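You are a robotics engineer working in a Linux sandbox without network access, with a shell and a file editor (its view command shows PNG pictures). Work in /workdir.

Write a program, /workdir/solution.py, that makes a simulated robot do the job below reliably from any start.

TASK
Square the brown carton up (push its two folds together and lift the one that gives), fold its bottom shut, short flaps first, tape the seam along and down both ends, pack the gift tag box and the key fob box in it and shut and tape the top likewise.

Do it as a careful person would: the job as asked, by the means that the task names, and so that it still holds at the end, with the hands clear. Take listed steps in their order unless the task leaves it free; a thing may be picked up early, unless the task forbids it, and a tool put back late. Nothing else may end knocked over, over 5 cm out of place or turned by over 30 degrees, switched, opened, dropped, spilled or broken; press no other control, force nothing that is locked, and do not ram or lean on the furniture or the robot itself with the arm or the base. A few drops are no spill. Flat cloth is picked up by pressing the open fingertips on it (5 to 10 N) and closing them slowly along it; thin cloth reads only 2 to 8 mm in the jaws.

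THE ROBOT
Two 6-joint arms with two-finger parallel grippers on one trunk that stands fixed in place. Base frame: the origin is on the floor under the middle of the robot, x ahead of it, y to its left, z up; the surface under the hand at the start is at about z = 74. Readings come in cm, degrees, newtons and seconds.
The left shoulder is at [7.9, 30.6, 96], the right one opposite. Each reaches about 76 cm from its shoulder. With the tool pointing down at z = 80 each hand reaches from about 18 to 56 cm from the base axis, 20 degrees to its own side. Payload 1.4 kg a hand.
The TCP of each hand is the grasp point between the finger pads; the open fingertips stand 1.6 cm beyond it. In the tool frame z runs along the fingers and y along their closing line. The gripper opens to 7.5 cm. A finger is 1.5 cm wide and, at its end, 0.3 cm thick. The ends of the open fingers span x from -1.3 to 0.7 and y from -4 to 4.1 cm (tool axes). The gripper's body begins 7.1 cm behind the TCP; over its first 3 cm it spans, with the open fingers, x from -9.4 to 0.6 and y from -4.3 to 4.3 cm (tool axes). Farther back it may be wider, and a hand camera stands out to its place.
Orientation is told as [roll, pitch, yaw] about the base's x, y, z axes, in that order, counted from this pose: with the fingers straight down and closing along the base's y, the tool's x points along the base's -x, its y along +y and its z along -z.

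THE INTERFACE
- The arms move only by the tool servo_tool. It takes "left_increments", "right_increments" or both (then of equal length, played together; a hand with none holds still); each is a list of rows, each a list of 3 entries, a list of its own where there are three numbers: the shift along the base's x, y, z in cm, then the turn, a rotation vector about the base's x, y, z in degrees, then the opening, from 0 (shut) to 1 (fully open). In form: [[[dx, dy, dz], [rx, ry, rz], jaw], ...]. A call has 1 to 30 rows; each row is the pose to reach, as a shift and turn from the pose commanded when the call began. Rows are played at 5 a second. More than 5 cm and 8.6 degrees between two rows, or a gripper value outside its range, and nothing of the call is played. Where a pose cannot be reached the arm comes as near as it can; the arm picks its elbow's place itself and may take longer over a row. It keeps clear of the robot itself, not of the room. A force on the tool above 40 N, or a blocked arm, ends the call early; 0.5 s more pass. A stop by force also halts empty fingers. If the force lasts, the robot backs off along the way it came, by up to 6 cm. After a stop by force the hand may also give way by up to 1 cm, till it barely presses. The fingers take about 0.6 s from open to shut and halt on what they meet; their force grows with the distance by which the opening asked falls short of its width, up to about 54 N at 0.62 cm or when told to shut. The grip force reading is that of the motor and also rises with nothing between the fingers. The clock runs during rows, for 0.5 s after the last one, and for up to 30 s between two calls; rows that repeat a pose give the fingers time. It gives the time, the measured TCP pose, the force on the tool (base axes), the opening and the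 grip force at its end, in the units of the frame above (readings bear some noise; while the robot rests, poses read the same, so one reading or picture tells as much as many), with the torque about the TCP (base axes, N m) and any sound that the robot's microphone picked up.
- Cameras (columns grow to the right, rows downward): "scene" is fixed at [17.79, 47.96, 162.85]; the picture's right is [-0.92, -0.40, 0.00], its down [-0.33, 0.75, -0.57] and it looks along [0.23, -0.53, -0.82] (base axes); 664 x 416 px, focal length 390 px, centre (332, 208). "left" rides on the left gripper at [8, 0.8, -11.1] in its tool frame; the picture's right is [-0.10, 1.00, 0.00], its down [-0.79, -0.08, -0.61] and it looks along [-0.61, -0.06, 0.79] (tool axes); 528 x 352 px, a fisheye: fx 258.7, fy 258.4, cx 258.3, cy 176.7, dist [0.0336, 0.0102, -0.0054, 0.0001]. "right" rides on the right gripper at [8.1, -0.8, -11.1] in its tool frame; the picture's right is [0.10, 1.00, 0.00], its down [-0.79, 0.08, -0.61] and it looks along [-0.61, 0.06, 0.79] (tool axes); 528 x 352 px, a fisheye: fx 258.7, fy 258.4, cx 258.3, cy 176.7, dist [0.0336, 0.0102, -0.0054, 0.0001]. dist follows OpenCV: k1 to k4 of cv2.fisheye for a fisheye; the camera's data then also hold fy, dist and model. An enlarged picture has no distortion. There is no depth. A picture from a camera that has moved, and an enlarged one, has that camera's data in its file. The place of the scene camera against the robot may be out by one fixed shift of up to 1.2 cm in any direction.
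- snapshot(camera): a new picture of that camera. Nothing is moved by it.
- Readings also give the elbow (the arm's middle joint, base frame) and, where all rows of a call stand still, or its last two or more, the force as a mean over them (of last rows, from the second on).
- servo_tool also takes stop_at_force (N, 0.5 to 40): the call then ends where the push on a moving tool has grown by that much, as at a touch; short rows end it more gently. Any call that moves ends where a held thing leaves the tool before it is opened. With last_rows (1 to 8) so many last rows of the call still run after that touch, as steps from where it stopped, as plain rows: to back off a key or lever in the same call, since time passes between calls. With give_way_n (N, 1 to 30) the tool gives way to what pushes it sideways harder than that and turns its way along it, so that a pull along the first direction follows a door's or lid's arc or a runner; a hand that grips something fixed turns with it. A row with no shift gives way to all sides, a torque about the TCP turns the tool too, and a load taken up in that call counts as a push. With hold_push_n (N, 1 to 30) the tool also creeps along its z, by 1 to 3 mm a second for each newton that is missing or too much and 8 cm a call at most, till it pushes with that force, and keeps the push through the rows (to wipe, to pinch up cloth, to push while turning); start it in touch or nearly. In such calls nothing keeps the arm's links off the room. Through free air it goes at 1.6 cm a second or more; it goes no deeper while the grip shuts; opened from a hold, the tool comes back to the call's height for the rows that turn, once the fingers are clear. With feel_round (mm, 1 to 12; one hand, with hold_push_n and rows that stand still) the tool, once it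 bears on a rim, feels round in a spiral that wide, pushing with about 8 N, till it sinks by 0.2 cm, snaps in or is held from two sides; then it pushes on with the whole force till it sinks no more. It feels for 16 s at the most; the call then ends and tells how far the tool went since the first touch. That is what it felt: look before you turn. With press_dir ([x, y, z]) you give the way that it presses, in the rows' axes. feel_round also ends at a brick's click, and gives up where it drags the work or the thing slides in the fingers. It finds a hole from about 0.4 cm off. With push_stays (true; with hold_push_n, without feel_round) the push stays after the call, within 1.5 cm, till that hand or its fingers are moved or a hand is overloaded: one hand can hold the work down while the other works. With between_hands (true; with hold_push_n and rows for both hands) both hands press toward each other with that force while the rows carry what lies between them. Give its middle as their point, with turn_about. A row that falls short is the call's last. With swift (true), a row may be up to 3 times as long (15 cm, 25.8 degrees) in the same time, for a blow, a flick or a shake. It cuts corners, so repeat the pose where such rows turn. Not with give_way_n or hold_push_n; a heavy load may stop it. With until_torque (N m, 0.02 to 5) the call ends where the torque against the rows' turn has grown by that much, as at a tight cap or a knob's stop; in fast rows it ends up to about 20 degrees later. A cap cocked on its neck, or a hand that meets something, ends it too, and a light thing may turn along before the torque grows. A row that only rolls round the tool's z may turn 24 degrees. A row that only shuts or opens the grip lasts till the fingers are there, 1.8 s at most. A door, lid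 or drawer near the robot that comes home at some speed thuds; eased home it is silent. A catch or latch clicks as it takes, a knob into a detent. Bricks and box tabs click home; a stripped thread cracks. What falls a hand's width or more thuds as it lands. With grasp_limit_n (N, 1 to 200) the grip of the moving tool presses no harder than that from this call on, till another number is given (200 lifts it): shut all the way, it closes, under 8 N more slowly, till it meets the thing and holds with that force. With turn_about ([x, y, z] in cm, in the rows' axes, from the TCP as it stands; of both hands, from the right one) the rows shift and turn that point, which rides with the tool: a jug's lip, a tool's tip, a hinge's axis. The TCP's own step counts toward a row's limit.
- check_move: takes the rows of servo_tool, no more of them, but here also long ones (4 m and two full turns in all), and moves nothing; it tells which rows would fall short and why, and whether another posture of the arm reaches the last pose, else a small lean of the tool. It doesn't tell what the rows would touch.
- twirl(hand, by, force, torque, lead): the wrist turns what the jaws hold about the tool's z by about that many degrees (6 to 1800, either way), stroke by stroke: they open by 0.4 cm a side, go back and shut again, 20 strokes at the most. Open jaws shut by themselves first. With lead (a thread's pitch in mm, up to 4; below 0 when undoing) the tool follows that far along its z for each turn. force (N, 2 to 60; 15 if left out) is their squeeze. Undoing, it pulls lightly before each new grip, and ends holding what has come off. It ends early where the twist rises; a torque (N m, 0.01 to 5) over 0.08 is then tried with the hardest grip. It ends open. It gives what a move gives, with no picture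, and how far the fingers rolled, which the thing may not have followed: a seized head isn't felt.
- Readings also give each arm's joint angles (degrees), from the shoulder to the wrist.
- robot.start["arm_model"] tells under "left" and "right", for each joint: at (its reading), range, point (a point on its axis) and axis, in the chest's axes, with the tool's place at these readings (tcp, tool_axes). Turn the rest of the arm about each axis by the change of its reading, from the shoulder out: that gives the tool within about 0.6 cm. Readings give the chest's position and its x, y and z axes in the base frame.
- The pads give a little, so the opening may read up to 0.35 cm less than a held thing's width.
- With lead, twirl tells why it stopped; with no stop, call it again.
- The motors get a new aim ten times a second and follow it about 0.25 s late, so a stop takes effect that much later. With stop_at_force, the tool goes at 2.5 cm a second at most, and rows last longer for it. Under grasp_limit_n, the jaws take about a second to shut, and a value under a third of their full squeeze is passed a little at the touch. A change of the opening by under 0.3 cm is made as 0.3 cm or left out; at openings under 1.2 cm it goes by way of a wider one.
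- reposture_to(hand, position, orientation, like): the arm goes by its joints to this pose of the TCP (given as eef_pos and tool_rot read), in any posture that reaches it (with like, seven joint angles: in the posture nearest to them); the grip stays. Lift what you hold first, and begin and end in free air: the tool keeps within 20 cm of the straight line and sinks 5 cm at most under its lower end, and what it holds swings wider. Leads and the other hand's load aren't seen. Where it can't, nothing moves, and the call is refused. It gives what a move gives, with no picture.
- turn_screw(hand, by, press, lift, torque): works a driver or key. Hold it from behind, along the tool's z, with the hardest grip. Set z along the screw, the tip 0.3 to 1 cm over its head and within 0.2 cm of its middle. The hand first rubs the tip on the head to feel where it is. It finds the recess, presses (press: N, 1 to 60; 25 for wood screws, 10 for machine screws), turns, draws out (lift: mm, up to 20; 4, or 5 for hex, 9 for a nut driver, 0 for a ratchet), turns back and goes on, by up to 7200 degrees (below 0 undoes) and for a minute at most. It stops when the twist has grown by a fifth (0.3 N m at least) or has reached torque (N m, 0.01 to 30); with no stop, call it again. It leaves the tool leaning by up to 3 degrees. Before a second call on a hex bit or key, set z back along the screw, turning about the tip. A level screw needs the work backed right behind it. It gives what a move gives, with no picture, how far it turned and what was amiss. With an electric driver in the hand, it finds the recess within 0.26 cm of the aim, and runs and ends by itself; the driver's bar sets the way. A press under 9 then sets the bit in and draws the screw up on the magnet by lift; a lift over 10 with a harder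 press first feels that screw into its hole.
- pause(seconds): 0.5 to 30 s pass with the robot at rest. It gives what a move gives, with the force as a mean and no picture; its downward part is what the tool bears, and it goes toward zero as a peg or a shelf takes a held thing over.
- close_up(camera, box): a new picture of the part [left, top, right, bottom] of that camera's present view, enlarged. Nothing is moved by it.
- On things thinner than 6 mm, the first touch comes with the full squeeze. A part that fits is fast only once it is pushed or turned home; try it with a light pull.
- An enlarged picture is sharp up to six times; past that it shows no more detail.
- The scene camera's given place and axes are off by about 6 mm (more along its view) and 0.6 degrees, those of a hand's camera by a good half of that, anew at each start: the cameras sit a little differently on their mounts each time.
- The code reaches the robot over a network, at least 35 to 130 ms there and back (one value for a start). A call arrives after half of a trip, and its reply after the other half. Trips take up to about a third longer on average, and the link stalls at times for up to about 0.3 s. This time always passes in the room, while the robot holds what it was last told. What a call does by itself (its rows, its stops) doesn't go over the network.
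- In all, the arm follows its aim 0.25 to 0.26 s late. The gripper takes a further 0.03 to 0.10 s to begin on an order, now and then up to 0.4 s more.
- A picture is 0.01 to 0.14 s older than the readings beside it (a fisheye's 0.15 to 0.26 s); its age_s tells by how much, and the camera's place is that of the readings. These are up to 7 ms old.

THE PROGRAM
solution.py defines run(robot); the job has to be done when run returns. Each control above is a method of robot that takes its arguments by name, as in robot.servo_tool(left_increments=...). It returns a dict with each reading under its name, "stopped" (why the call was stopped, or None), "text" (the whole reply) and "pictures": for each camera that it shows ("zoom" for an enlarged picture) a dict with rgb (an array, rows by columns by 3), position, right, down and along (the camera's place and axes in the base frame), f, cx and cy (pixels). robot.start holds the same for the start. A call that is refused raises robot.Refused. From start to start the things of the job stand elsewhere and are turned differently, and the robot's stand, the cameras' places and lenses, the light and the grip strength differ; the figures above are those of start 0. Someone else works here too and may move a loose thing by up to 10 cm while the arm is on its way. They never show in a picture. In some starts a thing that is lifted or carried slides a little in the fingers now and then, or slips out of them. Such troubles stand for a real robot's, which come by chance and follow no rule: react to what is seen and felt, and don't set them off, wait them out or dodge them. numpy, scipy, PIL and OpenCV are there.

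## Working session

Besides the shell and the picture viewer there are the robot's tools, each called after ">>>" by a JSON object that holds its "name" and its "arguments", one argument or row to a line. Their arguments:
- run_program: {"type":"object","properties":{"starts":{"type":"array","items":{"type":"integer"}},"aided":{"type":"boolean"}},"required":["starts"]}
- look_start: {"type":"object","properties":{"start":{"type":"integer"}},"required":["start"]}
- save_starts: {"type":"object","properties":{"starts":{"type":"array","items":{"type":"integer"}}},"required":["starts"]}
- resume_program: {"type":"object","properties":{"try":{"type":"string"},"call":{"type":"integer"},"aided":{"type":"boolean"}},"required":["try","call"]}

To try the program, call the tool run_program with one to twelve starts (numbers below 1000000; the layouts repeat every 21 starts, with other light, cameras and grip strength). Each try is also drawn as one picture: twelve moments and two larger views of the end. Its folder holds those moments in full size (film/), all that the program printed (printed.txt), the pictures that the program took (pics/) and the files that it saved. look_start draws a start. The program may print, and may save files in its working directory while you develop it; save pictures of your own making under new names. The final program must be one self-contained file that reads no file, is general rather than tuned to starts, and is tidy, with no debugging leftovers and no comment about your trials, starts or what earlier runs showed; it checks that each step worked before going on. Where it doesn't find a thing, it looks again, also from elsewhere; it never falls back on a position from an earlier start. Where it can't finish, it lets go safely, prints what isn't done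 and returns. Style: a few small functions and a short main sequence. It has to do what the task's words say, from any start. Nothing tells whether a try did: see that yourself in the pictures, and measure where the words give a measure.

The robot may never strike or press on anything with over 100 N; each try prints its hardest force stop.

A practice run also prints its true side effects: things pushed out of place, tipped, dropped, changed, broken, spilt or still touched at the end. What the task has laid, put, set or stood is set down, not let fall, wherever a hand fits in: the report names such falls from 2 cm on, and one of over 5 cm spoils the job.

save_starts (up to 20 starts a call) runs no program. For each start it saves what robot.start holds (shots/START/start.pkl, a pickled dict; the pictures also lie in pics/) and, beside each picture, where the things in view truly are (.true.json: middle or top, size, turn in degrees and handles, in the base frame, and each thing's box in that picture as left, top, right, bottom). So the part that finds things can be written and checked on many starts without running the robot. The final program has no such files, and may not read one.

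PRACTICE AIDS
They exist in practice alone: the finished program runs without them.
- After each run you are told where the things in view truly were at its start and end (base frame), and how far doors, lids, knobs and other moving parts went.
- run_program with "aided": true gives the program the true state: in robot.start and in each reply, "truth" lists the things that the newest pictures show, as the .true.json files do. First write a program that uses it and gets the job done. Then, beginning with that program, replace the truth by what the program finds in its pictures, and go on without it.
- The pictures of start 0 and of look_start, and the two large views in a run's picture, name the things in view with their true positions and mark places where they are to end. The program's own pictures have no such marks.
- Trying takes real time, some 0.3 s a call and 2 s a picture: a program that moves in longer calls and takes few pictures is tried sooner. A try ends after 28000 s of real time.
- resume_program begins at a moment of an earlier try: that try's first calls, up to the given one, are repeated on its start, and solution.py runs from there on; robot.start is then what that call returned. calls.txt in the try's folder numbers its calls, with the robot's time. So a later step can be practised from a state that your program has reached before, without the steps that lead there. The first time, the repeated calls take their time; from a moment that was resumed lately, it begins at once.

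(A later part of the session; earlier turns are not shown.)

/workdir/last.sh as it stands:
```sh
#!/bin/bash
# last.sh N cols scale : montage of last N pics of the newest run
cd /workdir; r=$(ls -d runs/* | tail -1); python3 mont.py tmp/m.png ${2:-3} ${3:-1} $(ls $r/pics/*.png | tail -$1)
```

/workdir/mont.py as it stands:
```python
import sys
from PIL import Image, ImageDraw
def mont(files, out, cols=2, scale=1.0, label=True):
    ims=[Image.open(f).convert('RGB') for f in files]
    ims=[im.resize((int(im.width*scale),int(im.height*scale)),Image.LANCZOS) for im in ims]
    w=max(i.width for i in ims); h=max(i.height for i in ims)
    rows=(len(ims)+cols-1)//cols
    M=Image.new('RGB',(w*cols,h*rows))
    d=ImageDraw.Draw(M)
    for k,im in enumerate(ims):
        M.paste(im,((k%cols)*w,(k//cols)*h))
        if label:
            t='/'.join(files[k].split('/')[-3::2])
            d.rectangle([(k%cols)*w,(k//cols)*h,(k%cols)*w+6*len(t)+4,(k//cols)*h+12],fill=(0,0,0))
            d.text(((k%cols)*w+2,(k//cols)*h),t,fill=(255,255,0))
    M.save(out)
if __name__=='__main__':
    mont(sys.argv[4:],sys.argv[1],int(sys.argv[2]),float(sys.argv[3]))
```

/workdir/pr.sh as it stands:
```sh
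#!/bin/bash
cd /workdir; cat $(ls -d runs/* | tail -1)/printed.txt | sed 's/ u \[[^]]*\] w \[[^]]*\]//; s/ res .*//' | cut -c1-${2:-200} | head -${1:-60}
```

```bash
cd /workdir && ./pr.sh 60 170; ./last.sh 3 3 1; cat src/geo.py
```

```text
   [219] carton [44.6  3.  79.2] th 87.4 {'FBF': 90.3, 'RBF': 100.7, 'BBF': 90.3, 'LBF': 100.7}
[223] box l p [63.7  17.54 80.25] rpy [  0.8 -43.1  -0.3] err [-0.14  0.02  0.12] [ 0.3 -0.2  0.1] F [-1.7, -0.1, -0.1] T [-0.01, -0.12, 0.01] gap 5.1 26.0 
[224] held l [42.7 25.1 78.4] F [-0.  0. -1.]  
[1.5, -1.1, -3.0] [ 0.14 -0.39 -0.42 -1.48  0.07  0.16]
[-0.04  0.29  0.03 -0.45 -0.03 -0.05]
[228] regrasp l p [41.47 24.59 82.17] rpy [ 1.7 -7.1 -0.2] err [-0.04 -0.02  0.04] [-0.1 -0.2 -0.2] F [2.2, -1.2, 1.2] T [-0.04, -0.01, -0.01] gap 5.1 24.9 
      gift tag box {'centre': [44.2, 24.8, 77.8], 'yaw': -90.0, 'tilt': 0, 'foot_top_z': [74.0, 81.5]}
      gift tag box {'centre': [43.4, 3.0, 96.5], 'yaw': -92.0, 'tilt': 20, 'foot_top_z': [91.7, 101.3]}
[230] in (-3.5, 13, 20, 3) l [41.4  2.1 92.1] F [ 0.  0. -1.]  
      gift tag box {'centre': [42.6, 1.0, 89.1], 'yaw': -92.0, 'tilt': 28, 'foot_top_z': [82.8, 95.4]}
   [230] carton [43.6 -5.6 79.2] th 87.4 {'FBF': 90.3, 'RBF': 100.7, 'BBF': 90.2, 'LBF': 100.7}
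[231] in (-5.5, 7, 15, 0) l [41.7 -0.3 87.4] F [0. 1. 2.]  
      gift tag box {'centre': [42.9, -1.1, 84.3], 'yaw': -92.0, 'tilt': 28, 'foot_top_z': [77.9, 90.8]}
   [231] carton [43.3 -5.9 79.2] th 87.4 {'FBF': 90.3, 'RBF': 100.7, 'RTF': -2.3, 'BBF': 90.2, 'LBF': 100.5}
[232] in (-7.0, 1.6, 12, 0) l [42.  -1.7 84.8] F [-0.  5. 10.]  
      gift tag box {'centre': [43.3, -2.3, 81.9], 'yaw': -91.0, 'tilt': 25, 'foot_top_z': [75.6, 88.1]}
   [232] carton [43.5 -5.9 79.3] th 87.4 {'FBF': 90.3, 'RBF': 97.4, 'BBF': 90.2, 'LBF': 100.1}
      gift tag box {'centre': [42.3, -2.5, 78.5], 'yaw': -92.0, 'tilt': 6, 'foot_top_z': [74.4, 82.6]}
      gift tag box {'centre': [42.4, -2.5, 78.5], 'yaw': -93.0, 'tilt': 6, 'foot_top_z': [74.4, 82.6]}
   [234] carton [43.5 -5.6 79.2] th 87.4 {'FBF': 90.3, 'RBF': 90.0, 'BBF': 90.2, 'LBF': 99.6}
   [235] carton [43.5 -5.6 79.2] th 87.4 {'FBF': 90.3, 'RBF': 90.0, 'BBF': 90.2, 'LBF': 99.6}
[239] box l p [61.68 28.68 79.46] rpy [  1.5 -42.7  -0.7] err [-0.04  0.04  0.14] [ 0.2 -0.1  0.2] F [1.1, 0.0, 0.7] T [0.02, 0.17, 0.0] gap 4.91 24.1 
[240] held l [43.3 25.2 77.6] F [ 2.  0. -6.]  
[4.7, -1.2, -4.2] [-0.11 -1.27  0.42 -1.12 -0.05 -0.08]
[ 0.02  0.77 -0.02 -0.29  0.13 -0.16]
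[244] regrasp l p [41.85 24.72 80.55] rpy [ 2.1 -2.8 -0.1] err [-0.09  0.12 -0.05] [0.2 0.1 0. ] F [-1.2, 0.4, 0.2] T [0.02, -0.03, -0.01] gap 4.91 24.0 
      key fob box {'centre': [44.1, 24.9, 77.0], 'yaw': -90.0, 'tilt': 0, 'foot_top_z': [74.0, 80.0]}
      key fob box {'centre': [41.6, -3.5, 95.7], 'yaw': -86.0, 'tilt': 20, 'foot_top_z': [91.5, 99.9]}
[247] in (0.5, 13, 16, 5) l [39.7 -3.8 90.8] F [-0.  0. -1.]  
      key fob box {'centre': [42.0, -4.0, 89.3], 'yaw': -85.0, 'tilt': 15, 'foot_top_z': [85.4, 93.2]}
   [247] carton [43.5 -5.6 79.2] th 87.4 {'FBF': 90.3, 'RBF': 90.0, 'BBF': 90.2, 'LBF': 99.6}
[248] in (0, 7, 10, 2) l [40.  -4.9 87.1] F [-1.  2.  6.]  
      key fob box {'centre': [42.3, -4.9, 85.6], 'yaw': -85.0, 'tilt': 10, 'foot_top_z': [82.2, 89.1]}
   [248] carton [43.5 -5.6 79.2] th 87.4 {'FBF': 90.3, 'RBF': 89.9, 'BBF': 90.2, 'LBF': 99.6}
[249] in (-0.2, 1, 7, 0) l [40.  -5.7 86.4] F [-1.  6. 20.]  
      key fob box {'centre': [42.3, -5.5, 85.4], 'yaw': -85.0, 'tilt': 6, 'foot_top_z': [82.0, 88.7]}
   [249] carton [43.5 -5.6 79.2] th 87.4 {'FBF': 90.2, 'RBF': 89.9, 'BBF': 90.1, 'LBF': 99.6}
      key fob box {'centre': [42.5, -6.0, 84.7], 'yaw': -85.0, 'tilt': 8, 'foot_top_z': [81.4, 88.1]}
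      key fob box {'centre': [42.1, -5.1, 85.1], 'yaw': -86.0, 'tilt': 2, 'foot_top_z': [82.0, 88.2]}
   [251] carton [43.5 -5.6 79.2] th 87.4 {'FBF': 90.2, 'RBF': 89.9, 'BBF': 90.1, 'LBF': 99.6}


def hand_points(jaw=0.0):
    """Surface points of the gripper in the tool frame: (fingers, rest)."""
    zs, xs, ys = [1.6, -0.8, -2, -3.4, -4.7, -5.6, -6.6], [-0.7, -2.8, -3.8, -5, -7, -9.5, -9.5], [.25, .6, 1, 1.6, 2.2, 2.6, 2.6]
    fing = []
    for z in np.arange(1.6, -6.7, -0.5):
        x0, t = np.interp(-z, -np.array(zs), xs), np.interp(-z, -np.array(zs), ys)
        for x in np.linspace(x0, 0.65, int((0.65 - x0) / 0.6) + 2):
            for y in (0, t):
                fing += [(x, s * (3.75 * jaw + y), z) for s in (-1, 1)]
    rest = [(x, y, z) for x in np.linspace(-9.5, .6, 15) for y in np.linspace(-4.3, 4.3, 13) for z in (-7, -8.2, -9.4) if abs(y) > 4 or x < -9 or x > .5 or z == -7]
    rest += [(-4.4 + r * np.cos(a), r * np.sin(a), z) for a in np.arange(0, 6.28, .3) for z in np.arange(-10, -22.1, -.8) for r in [2.9 if z > -15 else 3.6]]
    rest += [(x, 0, -12.5) for x in np.arange(-1, 8, .5)] + [(8.5 + a, b, -12.5 + c) for a, c in ((1.6, 0), (-1.6, 0), (0, 1.6), (0, -1.6), (.8, .8), (.8, -.8)) for b in (-1.9, 0, 1.9)]
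    return np.array(fing), np.array(rest)


T = 0.35


def carton_panels(c, A, theta=90, flaps=None):
    """c: front wall's middle; A: columns u (along the front wall), w (toward the top), n (into the carton). Boxes (name, centre, axes, half)."""
    flaps = flaps or {}
    u, w, n = A.T
    t = np.radians(theta)
    s = u * np.cos(t) + n * np.sin(t)
    L = c - 11 * u + n * T / 2
    out = []
    for name, a, e, ln, hh, inward in (("F", L, u, 22, 5.05, n), ("R", L + 22 * u, s, 15, 4.7, np.cross(s, w)), ("B", L + 15 * s, u, 22, 5.05, -n), ("L", L, s, 15, 4.7, -np.cross(s, w))):
        mid = a + e * ln / 2 - inward * T / 2
        out.append((name, mid, np.column_stack([e, w, inward]), vec(ln / 2, hh, T / 2)))
        for end, sg in (("B", -1), ("T", 1)):
            f = np.radians(flaps.get(name + end + "F", 0))
            dd = sg * w * np.cos(f) + inward * np.sin(f)
            out.append((name + end + "F", mid + sg * w * hh + dd * 3.8, np.column_stack([e, dd, np.cross(e, dd)]), vec(ln / 2 - .3, 3.8, T / 2)))
    return out


def box_dist(P, box):
    q = np.abs((P - box[1]) @ box[2]) - box[3]


def clearance(p, R, jaw, boxes, skip_tip=1.0):
    fing, rest = hand_points(jaw)
    out = {}
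    for part, P in (("fing", fing[fing[:, 2] < 1.6 - skip_tip]), ("body", rest)):
        P = P @ R.T + p
        dd = [(round(float(box_dist(P, b).min()), 1), b[0]) for b in boxes] + [(round(float(P[:, 2].min() - 74), 1), "table")]
        out[part] = min(dd)
    return out


def frame_from_truth(d):
    """Front wall's middle and axes from whichever truth entries are in view."""
    t = d.truth
    C = t["brown carton"]
    return np.array(C["centre"]), C


def squeeze_pose(h, mid, Q, phi, gap=0.0, F=0.0, jaw=0.8, ang=28, cone0=30):
    """Q: frame with y to the left along the squeeze."""
    s = 1 if h == "left" else -1
    a = np.radians(ang)
    R = Q @ rot(Y, phi + cone0) @ tool_axes(vec(np.sin(a), -s * np.cos(a), 0), x=vec(np.cos(a), s * np.sin(a), 0))
    y = Q[:, 1] * s
    tip = mid + y * (11.35 + gap)
    return (*loaded(h, tip - R @ vec(-0.6, 0, 1.6), R, [(tip, y * F)]), jaw)


NAMES = {"F": "brown carton", "R": "brown carton right wall", "B": "brown carton back wall", "L": "brown carton left wall"}
for _s, _n in (("F", "front"), ("R", "right"), ("B", "back"), ("L", "left")):
    NAMES[_s + "BF"], NAMES[_s + "TF"] = f"brown carton {_n} bottom flap", f"brown carton {_n} top flap"


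def true_carton(d, show=True):
    """Middle of the tube, axes (u, w, n), shear angle and flap angles from the newest truth."""
    S = d.seen
    now = lambda k: S[NAMES[k]]["now"]
    th = [now(k) if k != "B" else 180 - now(k) for k in "LRB" if NAMES[k] in S]
    theta = th[0] if th else d.mem.get("theta", 90)
    d.mem["theta"] = theta
    flaps = {k: now(k) for k in NAMES if len(k) == 3 and NAMES[k] in S}
    B = carton_panels(np.zeros(3), np.eye(3), theta, flaps)
    mid = np.mean([b[1] for b in B if len(b[0]) == 1], 0)
    M = np.array([b[1] - mid for b in B if NAMES[b[0]] in S]); P = np.array([S[NAMES[b[0]]]["centre"] for b in B if NAMES[b[0]] in S])
    A = Rot.align_vectors(P - P.mean(0), M - M.mean(0))[0].as_matrix()
    c = P.mean(0) - A @ M.mean(0)
    if show:
        print(f"   [{d.n}] carton", c.round(1), "u", A[:, 0], "w", A[:, 1], "th", theta, {k: v for k, v in flaps.items() if abs(v) > 2}, "res", np.abs(M @ A.T + c - P).max().round(2), len(P))
    return c, A, theta, flaps


def square_up(d):
    t = d.truth["brown carton inside"]; u = rot(Z, t["yaw"]) @ X; v = np.cross(Z, u)
    c = np.array(t["top"]) + v * 4.45; c[2] = 74.3
    TL = TR = 35
    base = rot(Z, t["yaw"] + 90) @ aim(0, 0)
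    RL, RR = rot(v, -TL) @ base, rot(v, TR) @ base
    L = c - u * 11.0; H = c + u * 11.0
    d.path({"left": [tip_cmd("left", L - u * 1.5 + Z * 14, RL, jaw=0), tip_cmd("left", L - u * 1.5 + Z * 1.5, RL)],
            "right": [tip_cmd("right", H + u * 15.5 + Z * 6, RR, jaw=0), tip_cmd("right", H + u * 16.5 + Z * 1.5, RR)]})
    d.path({"left": [tip_cmd("left", L - u * 1.5, RL), tip_cmd("left", L - u * 1.5, RL, [0, 0, -5])],
            "right": [tip_cmd("right", H + u * 16.5, RR), tip_cmd("right", H + u * 16.5, RR, [0, 0, -5])]}, step=0.5); tips(d, "table")
    L[2], H[2] = tip_now(d, "left")[0][2], tip_now(d, "right")[0][2] + 0.75
    d.path({"left": [tip_cmd("left", L - u * 1.5 + Z * .4, RL)], "right": [tip_cmd("right", H + u * 16.5 + Z * .4, RR)]}, step=0.5)
    off = settle(d, {"left": (L - u * 1 + Z * 0.05, RL), "right": (H + u * 16, RR)})
    d.path({"left": [tip_cmd("left", L + u * 0.6 + off["left"], RL, -Z)], "right": [tip_cmd("right", H + u * 14.4 + off["right"], RR)]}, step=0.3); tips(d, f"in")
    L, H = tip_now(d, "left")[0], tip_now(d, "right")[0] - u * 15
    def way(t, F, tl=TL, tr=TR, r=15):
        a = np.radians(t)
        p = H + u * (r * np.cos(a)) + Z * r * np.sin(a)
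        n = unit(p - L)
        return tip_cmd("left", L, rot(v, -tl) @ base, n * F - Z * 2), tip_cmd("right", p, rot(v, tr) @ base, -n * F)
    def at(*ws):
        ws = [way(*w) for w in ws]
        d.path({"left": [w[0] for w in ws], "right": [w[1] for w in ws]}, step=0.7, turn=4); tips(d, "arc")
        print(angles(d).get("LW"))
        return angles(d).get("LW")
    at((0, 6))
    for F in (15, 20, 26):
        if at((5, F)) > 3.5: break
    else:
        raise SystemExit
    at((8, F * .8), (12, 8, TL, TR - 4), (18, 6, TL, TR - 8), (30, 5, TL, 20), (45, 4, TL, 15), (60, 3, TL, 10), (75, 3, 40, 10), (90, 3, 45, 10))
    at(*[(t, 0, 58, 10, 14.3) for t in (90, 100, 110, 120, 130, 137)])
    at(*[(t, 0, 58, 10, 14.3) for t in (130, 120, 110, 100, 90, 80, 70)])
    d.path({"left": [(d.cmd["left"][0] - u * 3 + Z * 1, None), (d.cmd["left"][0] - u * 3 + Z * 8, None)], "right": [(d.cmd["right"][0] + u * 2, None), (d.cmd["right"][0] + u * 3, None)]})


def drag(d, goal):
    C = d.truth["brown carton"]
    c = np.array(C["centre"]); u = rot(Z, C["yaw"]) @ X
    R = aim(0, 5)
    m = c + u * 7.5; m[2] = 75.3
    d.path({"right": [tip_cmd("right", m + Z * 12, R, jaw=1), tip_cmd("right", m + Z * 1.5, R)]})
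    d.path({"right": [tip_cmd("right", m, R), tip_cmd("right", m, R, [0, 0, -6])]}, step=0.5)
    m2 = m + vec(*goal, c[2]) - c
    d.path({"right": [tip_cmd("right", m2, R, unit(m2 - m) * 2.5 - Z * 6)]}, step=1); tips(d, "dragged", ["right"])
    m2 = tip_now(d, "right")[0]
    d.path({"right": [tip_cmd("right", m2, R), tip_cmd("right", m2 + Z * 6, R), tip_cmd("right", m2 + Z * 8 - Y * 15, R)]}, step=1)
    d.snap(); print(body(d))


def shift_box(d, name, az, tilt, goal, az2, h="left"):
    b = np.array(d.truth[name]["centre"]) + Z * 1.0
    g = vec(*goal, b[2])
    R, R2 = aim(az, tilt), aim(az2, tilt)
    tpath(d, {h: [(b + Z * 10, R, 1), (b, R, 1)]})
    d.go(h, jaw=0, hold=4, grasp_limit_n=12)
    tpath(d, {h: [(b + Z * 1.5, R), (g + Z * 1.5, R2), (g + Z * .1, R2)]})
    d.go(h, jaw=1, hold=4, grasp_limit_n=200)
    tpath(d, {h: [(g + Z * 8 - X * 3, R2)]})


def gun_lying(point, yaw, lift=0.0):
    G = rot(Z, yaw)
    return vec(point[0], point[1], 76.9 + lift) + G @ ROLLER, G


def take_gun(d, point, yaw, beta, flip, gx=3.0):
    d.mem["grasp"] = (vec(gx, 0, -0.5), rot(Y, -beta) @ DOWN @ rot(Z, 180 * flip))
    p, R = gun_tool(*gun_lying(point, yaw), d.mem["grasp"])
    glide(d, {"right": (*to_read("right", p + Z * 9, R), .7)})
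    tgo(d, "right", p, R, step=1)
    d.go("right", jaw=0, hold=4, tag="gun")


def lay_gun(d, point, yaw):
    d.path({"right": [gun_cmd(d, *gun_lying(point, yaw, .3))]}, step=.7)
    p, R = gun_tool(*gun_lying(point, yaw), d.mem["grasp"])
    tgo(d, "right", p, R, step=.7); d.go("right", jaw=.7, hold=4)
    tgo(d, "right", p + Z * 9, R)


def yaw_carton(d, c, yaw0, c2, yaw1, up=10.3):
    """Left hand pinches the long flap on the side given by yaw0 (az of its outward normal)."""
    def hand(c, yaw, back=0):
        R = aim(yaw - 90, 50)
        return c + rot(Z, yaw) @ vec(7.7, 7.8, up) - R[:, 2] * back, R
    glide(d, {"left": (*to_read("left", *hand(c, yaw0, 7)), .45)}); tgo(d, "left", *hand(c, yaw0), step=1)
    d.go("left", jaw=0, hold=4)
    tpath(d, {"left": [hand(c + (c2 - c) * t + Z * 1.2, yaw0 + (yaw1 - yaw0) * t) for t in np.linspace(0, 1, 7)] + [hand(c2, yaw1)]}, step=1.2, turn=5)
    d.go("left", jaw=.45, hold=4); tgo(d, "left", *hand(c2, yaw1, 6))


class Frame:
    """Carton frame: U along the seam (pull direction), V = Z x U, origin on the seam at the long flaps' hinge height."""
    def __init__(s, c, az):
        s.az, s.o = az, np.array(c) + Z * 5.05
        s.U = rot(Z, az) @ X; s.V = np.cross(Z, s.U)
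    def __call__(s, u, v, z):
        return s.o + s.U * u + s.V * v + Z * z
    def of(s, p):
        e = np.array(p) - s.o
        return vec(e @ s.U, e @ s.V, e[2])


def true_frame(d, near=150):
    c, A, th, fl = true_carton(d)
    az = np.degrees(np.arctan2(A[1, 0], A[0, 0]))
    return Frame(c, near + (az - near + 90) % 180 - 90)


def rel_tips(d, C, tag, hands=("left", "right")):
    print(f"[{d.n}] {tag}", *[f"{h[0]} {C.of(tip_now(d, h)[0]).round(1)} F {C.of(C.o + tip_now(d, h)[2]).round(0)}" for h in hands], d.r["stopped"] or "", "".join(l for l in d.r["text"].split("\n") if "sound" in l or "hear" in l))


def short_flaps(d, c, deep=(168, 168), wait=15):
    S = {"left": 1, "right": -1}
    def at(f, r, tilt, load=1):
        out = {}
        for (h, s), top in zip(S.items(), deep):
            g = min(f, top); a = np.radians(g)
            F = load * (0.35 * (0.4 * g + 7.8) / r + (g > 85)) * (g > 0)
            out[h] = tip_cmd(h, c + Y*s*(11 - r*np.sin(a) + .35*np.cos(a)) + Z*(4.7 + r*np.cos(a) + .35*np.sin(a)), aim(-90*s, tilt), -F*(Y*s*np.cos(a) + Z*np.sin(a)), 0)
        return out
    def run(*ws):
        ws = [at(*w) for w in ws]
        d.path({h: [w[h] for w in ws] for h in S}, step=1); tips(d, "short"); true_carton(d)
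    glide(d, at(-40, 7, 55))
    run((0, 6, 55), (20, 6, 55), (40, 6, 50), (60, 5.5, 45), (90, 5.5, 32))
    run((110, 5.5, 26), (135, 5.5, 20), (150, 6, 15), (168, 6.3, 11))
    d.call("pause", seconds=wait); true_carton(d)
    run((150, 6, 15, .8), (135, 5.5, 20, .6), (110, 5.5, 26, .3), (85, 5.5, 32, 0), (50, 6, 35, 0))


def long_flaps(d, C):
    RL = aim(C.az + 180, 52)
    def left(u, v, z, gap, push=(0,0,0)):
        return tip_cmd("left", C(u, v, z), RL, push, gap / 7.5)
    def load(f, r):
        return 0.52 * (0.4 * f + 7.8) / r * (f > 0)
    def right(f, r, tilt, u=4, extra=0):
        a = np.radians(f)
        return tip_cmd("right", C(u, 7.5 - r*np.sin(a) + .35*np.cos(a), r*np.cos(a) + .35*np.sin(a)), aim(C.az - 90, tilt), -(load(f, r) + extra)*(C.V*np.cos(a) + Z*np.sin(a)), 0)
    glide(d, {"left": left(11, -6, 8, 4.2), "right": right(-35, 7, 70)})
    d.path({"left": [left(7, -5.8, 3, 4.2), left(7, -5.8, -.3, 4.2, -Z*2)]}, step=1); rel_tips(d, C, "held"); true_carton(d)
    for f, tilt in ((0, 74), (15, 72), (30, 68), (45, 62), (60, 56), (75, 50), (90, 45)):
        d.path({"right": [right(f, 6, tilt)], "left": [left(7, -5.8, -.3, 4.2, -Z*2 + C.V * load(f, 6) * np.cos(np.radians(f)))]}, step=.7); rel_tips(d, C, f"f {f}"); true_carton(d)
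    d.path({"right": [right(90, 6, 45, extra=4)]}, step=.7); rel_tips(d, C, "pin"); true_carton(d)
    C = true_frame(d)
    def left2(f, r, gap, extra=0, u=7):
        a = np.radians(f)
        return left(u, -7.5 + r*np.sin(a) - .35*np.cos(a) + gap/2, r*np.cos(a) + .35*np.sin(a), gap, load(f, r)*(C.V*np.cos(a) - Z*np.sin(a)) - Z*extra)
    d.path({"left": [left2(-5, 6, 4.2)], "right": [right(90, 5.5, 45, u=-4, extra=2)]}, step=.7); rel_tips(d, C, "up"); true_carton(d)
    d.path({"right": [right(90, 5.5, 45, u=-4, extra=8)]}, step=.7)
    for f in (15, 30, 45, 60, 75, 90):
        d.path({"left": [left2(f, 5.6, 4.2)]}, step=.7); rel_tips(d, C, f"f {f}"); true_carton(d)
    d.path({"left": [left2(90, 5.4, 4.2, 12)]}, step=.7); rel_tips(d, C, "both"); true_carton(d)
    d.path({"right": [right(90, 5.5, 45, u=-4, extra=-4), right(40, 9, 45, u=-4, extra=-1.4)]}, step=1); rel_tips(d, C, "free"); true_carton(d)


class Track:
    """Moves fingertips under load: the feed-forward is the model force plus part of its last error."""
    def __init__(s, d):
        s.d, s.extra = d, {"left": np.zeros(3), "right": np.zeros(3)}
    def __call__(s, goals, gain=0.7, cap=4, **kw):
        d = s.d
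        d.path({h: [tip_cmd(h, g[0], g[1], g[2] + s.extra[h], g[3])] for h, g in goals.items()}, **{"step": .7, **kw})
        for h, g in goals.items():
            e = -tip_now(d, h)[2] - g[2] - s.extra[h]
            if len(g) > 4: e = e - g[4] * (e @ g[4]); s.extra[h] -= g[4] * (s.extra[h] @ g[4])
            x = s.extra[h] + gain * e
            s.extra[h] = x * min(1, cap / (np.linalg.norm(x) + 1e-9))


def long_flaps(d, C):
    go = Track(d)
    RL = aim(C.az + 180, 52)
    def left(u, v, z, gap, push=(0,0,0)):
        return C(u, v, z), RL, np.array(push, float), gap / 7.5
    def load(f, r):
        return max(0, min(2.7 * f, 33 + .14 * f)) / r
    def right(f, r, tilt, u=4, extra=0):
        a = np.radians(f)
        return C(u, 7.5 - r*np.sin(a) + .35*np.cos(a), r*np.cos(a) + .35*np.sin(a)), aim(C.az - 90, tilt), -(load(f, r) + extra)*(C.V*np.cos(a) + Z*np.sin(a)), 0
    glide(d, {"left": tip_cmd("left", *left(11, -6, 8, 4.2)), "right": tip_cmd("right", *right(-35, 7, 70))})
    d.path({"left": [tip_cmd("left", *left(7, -5.8, 3, 4.2)), tip_cmd("left", *left(7, -5.8, -.3, 4.2))], "right": [tip_cmd("right", *right(f, 6.4, 74)) for f in (-20, -2)]}, step=1); rel_tips(d, C, "held"); true_carton(d)
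    for f, tilt in ((7, 74), (15, 72), (22, 70), (32, 68), (45, 62), (60, 56), (75, 50), (88, 45)):
        r = np.interp(f, [15, 60], [6.4, 5.8])
        go({"right": right(f, r, tilt), "left": left(7, -5.8, -.3, 4.2, -Z*1 + C.V * load(f, r) * np.cos(np.radians(f)))}); rel_tips(d, C, f"f {f}"); true_carton(d)
    go({"right": (*right(90, 5.8, 45, extra=3), Z)}); rel_tips(d, C, "pin"); true_carton(d)
    C = true_frame(d)
    def left2(f, r, gap, extra=0, u=7):
        a = np.radians(f)
        return left(u, -7.5 + r*np.sin(a) - .35*np.cos(a) + gap/2, r*np.cos(a) + .35*np.sin(a), gap, load(f, r)*(C.V*np.cos(a) - Z*np.sin(a)) - Z*extra)
    go = Track(d)
    d.path({"left": [tip_cmd("left", *left2(-3, 6.4, 4.2))], "right": [tip_cmd("right", *right(90, 5.8, 45, u=-3, extra=1))]}, step=.7); rel_tips(d, C, "up"); true_carton(d)
    for f in (0, 7, 15, 22, 32, 45, 60, 75, 88):
        r = np.interp(f, [15, 60], [6.4, 5.6])
        p, R, F, jaw = right(90, 5.8, 45, u=-3, extra=8)
        go({"left": left2(f, r, 4.2), "right": (p, R, F - C.V * .6 * load(f, r) * np.cos(np.radians(f)), jaw, Z)}, cap=3); rel_tips(d, C, f"f {f}"); true_carton(d)
    d.path({"left": [tip_cmd("left", *left2(90, 5.4, 4.2, 12))]}, step=.7); rel_tips(d, C, "both"); true_carton(d)
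    d.path({"right": [tip_cmd("right", *right(90, 5.8, 45, u=-3, extra=-7.8)), tip_cmd("right", *right(40, 9, 45, u=-3, extra=-4.3))]}, step=1); rel_tips(d, C, "free"); true_carton(d)


def flap_grip(C, side, f, tilt=70, back=0, r=5.3, deep=2.6, lift=0):
    """Left hand pinching the long flap on that side (-1: A, +1: B) at its +U end."""
    Q = rot(C.U, side * f)
    R = Q @ aim(C.az + 180, tilt)
    tip = C(0, side * 7.5, lift) + Q @ (C.U * (10.7 - deep) + C.V * side * .17 + Z * r)
    return tip - R @ vec(0, 0, 1.6 + back), R


def roll_flap(d, C, side, fs, jaw=0):
    ways = []
    for f in fs:
        p, R = flap_grip(C, side, f)
        q = ik("left", p, R); assert margin("left", p, R) > 2, (f, q)
        ways.append((*to_read("left", p, R), jaw))
    d.path({"left": ways}, step=1, turn=6)
    p, R = to_true("left", d.p["left"], d.R["left"]); p0, R0 = flap_grip(C, side, fs[-1])
    print(f"[{d.n}] roll {fs[-1]} err", C.of(C.o + p - p0).round(1), C.of(C.o + rotvec(R @ R0.T)).round(1), "gap", d.r["left_finger_gap"], d.r["left_grip_force"]); true_carton(d)


def long_flaps(d, C):
    go = Track(d)
    def left(u, v, z, gap, push=(0,0,0), lean=0):
        return C(u, v, z), rot(C.U, -lean) @ aim(C.az + 180, 52), np.array(push, float), gap / 7.5
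    def load(f, r):
        return max(0, min(3.4 * f, 44 + .1 * f)) / r
    def right(f, r, tilt, u=5, extra=0, dv=0):
        a = np.radians(f)
        return C(u, dv + 7.5 - r*np.sin(a) + .35*np.cos(a), r*np.cos(a) + .35*np.sin(a)), aim(C.az - 90, tilt), -(load(f, r) + extra)*(C.V*np.cos(a) + Z*np.sin(a)), 0
    at = lambda h: C.of(tip_now(d, h)[0])
    glide(d, {"left": tip_cmd("left", *left(11, -6, 8, 4.2)), "right": tip_cmd("right", *right(-35, 8, 70))})
    d.path({"left": [tip_cmd("left", *left(7, -5.8, 3, 4.2)), tip_cmd("left", *left(7, -5.8, -.3, 4.2, lean=5))], "right": [tip_cmd("right", *right(f, 7, 76)) for f in (-20, -2)]}, step=1); rel_tips(d, C, "held"); true_carton(d)
    for f, tilt in ((10, 76), (20, 76), (32, 72), (45, 64), (60, 56), (75, 50), (88, 45)):
        r = np.interp(f, [20, 60], [7, 6])
        for k in range(4):
            g = right(f, r, tilt)
            go({"right": g, "left": left(7, -5.8, -.3, 4.2, -Z*1 + C.V * load(f, r) * np.cos(np.radians(f)), lean=5)}, gain=.9, cap=6); rel_tips(d, C, f"f {f}"); true_carton(d)
            if f > 70 or (at("right")[1] - C.of(g[0])[1]) - (at("left")[1] + 5.8) < .6: break
    go({"right": (*right(90, 5.8, 45, extra=3), Z)}); rel_tips(d, C, "pin"); true_carton(d)
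    C = true_frame(d)
    def left2(f, r, gap, extra=0, u=7):
        a = np.radians(f)
        return left(u, -7.5 + r*np.sin(a) - .35*np.cos(a) + gap/2, r*np.cos(a) + .35*np.sin(a), gap, load(f, r)*(C.V*np.cos(a) - Z*np.sin(a)) - Z*extra)
    go = Track(d)
    d.path({"left": [tip_cmd("left", *left2(-3, 6.4, 4.2))], "right": [tip_cmd("right", *right(90, 5.8, 45, u=-2, extra=1))]}, step=.7); rel_tips(d, C, "up"); true_carton(d)
    for f in (0, 10, 20, 32, 45, 60, 75, 88):
        r = np.interp(f, [15, 60], [6.4, 5.6])
        p, R, F, jaw = right(90, 5.8, 45, u=-2, extra=10)
        go({"left": left2(f, r, 4.2), "right": (p, R, F - C.V * .6 * load(f, r) * np.cos(np.radians(f)), jaw, Z)}, cap=3); rel_tips(d, C, f"f {f}"); true_carton(d)
    d.path({"left": [tip_cmd("left", *left2(90, 5.4, 4.2, 12))]}, step=.7); rel_tips(d, C, "both"); true_carton(d)
    d.path({"right": [tip_cmd("right", *right(90, 5.8, 45, u=-2, extra=-9)), tip_cmd("right", *right(40, 9, 45, u=-2, extra=-5.3))]}, step=1); rel_tips(d, C, "free"); true_carton(d)


def gun_points():
    P = [(x, y, z) for x in np.arange(-6, 7.1, 1) for y in (-1.1, 1.1) for z in (-1.7, 1.7)]
    P += [(13.05 + 5.45 * np.cos(a), 2.5 + 5.45 * np.sin(a), z) for a in np.arange(0, 6.28, .25) for z in (-2.6, 0, 2.6)]
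    P += [(23.55 + 1.2 * np.cos(a), -3.35 + 1.2 * np.sin(a), z) for a in np.arange(0, 6.28, .6) for z in (-2.9, 0, 2.9)]
    P += [(22.35, -.85, z) for z in (-2.6, 0, 2.6)] + [(x, y, -2.9) for x in np.arange(6, 24) for y in (-2, 2 if x < 18 else -4)]
    return np.array(P)


def hold_cmd(C, u, z, gap, push=(0, 0, 0), tilt=None, v=0):
    tilt = tilt or np.interp(z, [1, 9], [20, 36])
    return tip_cmd("left", C(u, v, z), aim(C.az + 180, tilt), push, gap / 7.5)


def shut_long(d, C, u=8, F=18):
    glide(d, {"left": hold_cmd(C, u + 1, 9.5, 7.5)})
    d.path({"left": [hold_cmd(C, u, 5.6, 7.5)]}, step=1); rel_tips(d, C, "on", ["left"]); true_carton(d)
    d.path({"left": [hold_cmd(C, u, z, g, -Z * f) for z, g, f in ((4.5, 6, 4), (3, 4.5, 9), (1.5, 3.5, 14), (.4, 3, F))]}, step=.6); rel_tips(d, C, "shut", ["left"]); true_carton(d)


def gun_at(d, C, u, z, alpha, push=(0, 0, 0), v=0):
    return (*gun_cmd(d, C(u, v, z), gun_axes(C.U, alpha), push), 0)


def gun_rel(d, C, tag):
    roller, G, F = gun_now(d)
    print(f"[{d.n}] {tag} roller", C.of(roller).round(1), "alpha", round(np.degrees(np.arctan2(-G[2, 0], G[2, 1])), 1), "axis", C.of(C.o + G[:, 2]).round(2), "F", C.of(C.o + F).round(1), "left", C.of(tip_now(d, "left")[0]).round(1), d.r["stopped"] or "",
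          [l for l in d.r["text"].split("\n") if "sound" in l or "hear" in l] or "")


def swing(d, goal, bump=9, h="right"):
    q0, q1 = ik(h, *d.cmd[h]), ik(h, goal[0], goal[1])
    ways = []
    for t in np.linspace(0, 1, 9)[1:]:
        p, R, _ = fk(h, q0 + (q1 - q0) * t)
        ways.append((p + Z * bump * np.sin(np.pi * t), R, None))
    d.path({h: ways}, step=2.5, turn=7)


def seg(a, b, n=8):
    return a + (b - a) * np.linspace(0, 1, n)[:, None]


_HP = np.vstack(hand_points(0.4))[::5]


def arm_points(h, p, R):
    P = fk(h, ik(h, p, R))[2]
    L = np.vstack([seg(P[0], P[1]), seg(P[1], P[2]), seg(P[2], P[3], 3)])
    return np.vstack([_HP @ R.T + p, L]), np.r_[np.zeros(len(_HP)), np.full(len(L), 3.5)]


def apart(A, B):
    from scipy.spatial.distance import cdist
    return (cdist(A[0], B[0]) - A[1][:, None] - B[1][None]).min()


def stand_gap(A):
    P, r = A
    col = np.hypot(P[:, 0] + 5.5, P[:, 1]) - 3.5 - r
    plate = box_dist(P, ("", vec(0, 0, 80), np.eye(3), vec(15, 42, 9))) - r
    return min(col.min(), plate[r == 0].min())


def clamp(mid, half, cone, ang, gap=0.0, F=0.0, jaw=0.6):
    out = {}
    for h, s in (("left", 1), ("right", -1)):
        a = np.radians(ang)
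        R = rot(Y, cone) @ tool_axes(vec(np.sin(a), -s * np.cos(a), 0), x=vec(np.cos(a), s * np.sin(a), 0))
        tip = mid + Y * s * (half + gap)
        out[h] = (*loaded(h, tip - R @ vec(-0.6 if ang < 30 else .6, 0, 1.6), R, [(tip, Y * s * F)]), jaw)
    return out


def both(d, ws, **kw):
    return d.path({h: [w[h] for w in ws] for h in ws[0]}, **kw)


def quarter(d, mid, half, corner, x1, cone0, sign, F=6, ang=13):
    """corner: (x, z) from mid of the lowest edge to clear, z below and x on the side that goes down."""
    both(d, [clamp(mid, half, cone0, ang, gap=.8)], step=1)
    both(d, [clamp(mid, half, cone0, ang, F=F)], step=.7); tips(d, "grip")
    for part in ((0, 15, 30, 45), (60, 75, 90)):
        ws = []
        for phi in part:
            p = vec(mid[0] + (x1 - mid[0]) * phi / 90, 0, 74.9 + corner[0] * np.sin(np.radians(phi)) + corner[1] * np.cos(np.radians(phi)))
            ws.append(clamp(p, half, cone0 + sign * phi, ang, F=F))
        both(d, ws, step=.8, turn=4); tips(d, f"phi {phi}"); true_carton(d)
    p[2] -= .95
    both(d, [clamp(p, half, cone0 + sign * 90, ang, F=F)], step=.5)
    both(d, [clamp(p, half, cone0 + sign * 90, ang, gap=1.2)], step=.7); tips(d, "off"); true_carton(d)
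    return p


def turn_carton(d, C, c1, az, tilt=45, deep=8, lift=.6):
    g = lambda F, **k: flap_grip(F, -1, 0, tilt=tilt, deep=deep, **{"r": 5, **k})
    glide(d, {"left": (*to_read("left", *g(C, r=10.5)), .5)})
    tgo(d, "left", *g(C), step=1); d.go("left", jaw=0, hold=4)
    c0 = C.o - Z * 5.05; c1 = vec(*c1, c0[2])
    Cs = [Frame(c0 + (c1 - c0) * t, C.az + (az - C.az) * t) for t in np.linspace(0, 1, 7)]
    tpath(d, {"left": [g(F, lift=lift) for F in Cs] + [g(Cs[-1])]}, step=1.2, turn=5)
    d.go("left", jaw=.5, hold=4); tgo(d, "left", *g(Cs[-1], r=11))


def pack(d, C, name, size, off, t, dv, ways, stage=vec(44, 25, 0), F=28):
    b = np.array(d.truth[name]["centre"]); az = (d.truth[name]["yaw"] + 180) % 180 - 90
    wide = min(1, (size[0] + 2) / 7.5)
    R = aim(az, 40); p = b + Z * 1 - rot(Z, az) @ X * 1.5
    glide(d, {"left": (vec(50, 27, 99), aim(-20, 40), 1)})
    glide(d, {"left": (*to_read("left", p + Z * 8 - X * 3, R), 1)})
    tgo(d, "left", p, R, step=1.2); d.go("left", jaw=0, hold=4, grasp_limit_n=F, tag="box")
    R = aim(0, 40); p2 = stage + Z * p[2] - X * 1.5
    tpath(d, {"left": [(p + Z * 1.5, aim(az, 40)), (p2 + Z * 1.5, R)]}, step=1.5); tips(d, "held", ["left"]); print(d.r["left_force"], qerr(d, "left"))
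    tgo(d, "left", p2, R, step=.7); d.go("left", jaw=wide, hold=3); print(qerr(d, "left"))
    p = stage + Z * (74.1 + size[2]) - X * off
    tgo(d, "left", p, aim(0, t), step=1); d.go("left", jaw=0, hold=4, tag="regrasp"); d.tell(name)
    def pose(u, zb, psi, t2):
        Q = rot(C.V, psi) @ rot(C.U, -t2)
        b = C(u, dv, 0); b[2] = 74 + zb
        return b + Q @ (Z * (size[2] + .1) + C.V * off), Q @ aim(C.az - 90, t)
    top = pose(*ways[0])
    tpath(d, {"left": [(p + Z * 3, aim(0, t)), (vec(p[0] - 1, p[1], top[0][2]), top[1]), top]}, step=1.5); d.tell(name)
    for w in ways[1:]:
        tgo(d, "left", *pose(*w), step=.8); tips(d, f"in {w}", ["left"]); d.tell(name); true_carton(d)
    d.go("left", jaw=(size[0] + .8) / 7.5, hold=3, grasp_limit_n=200); d.tell(name)
    tpath(d, {"left": [pose(*w) for w in ways[-2::-1]]}, step=1.2); d.tell(name); true_carton(d)
```

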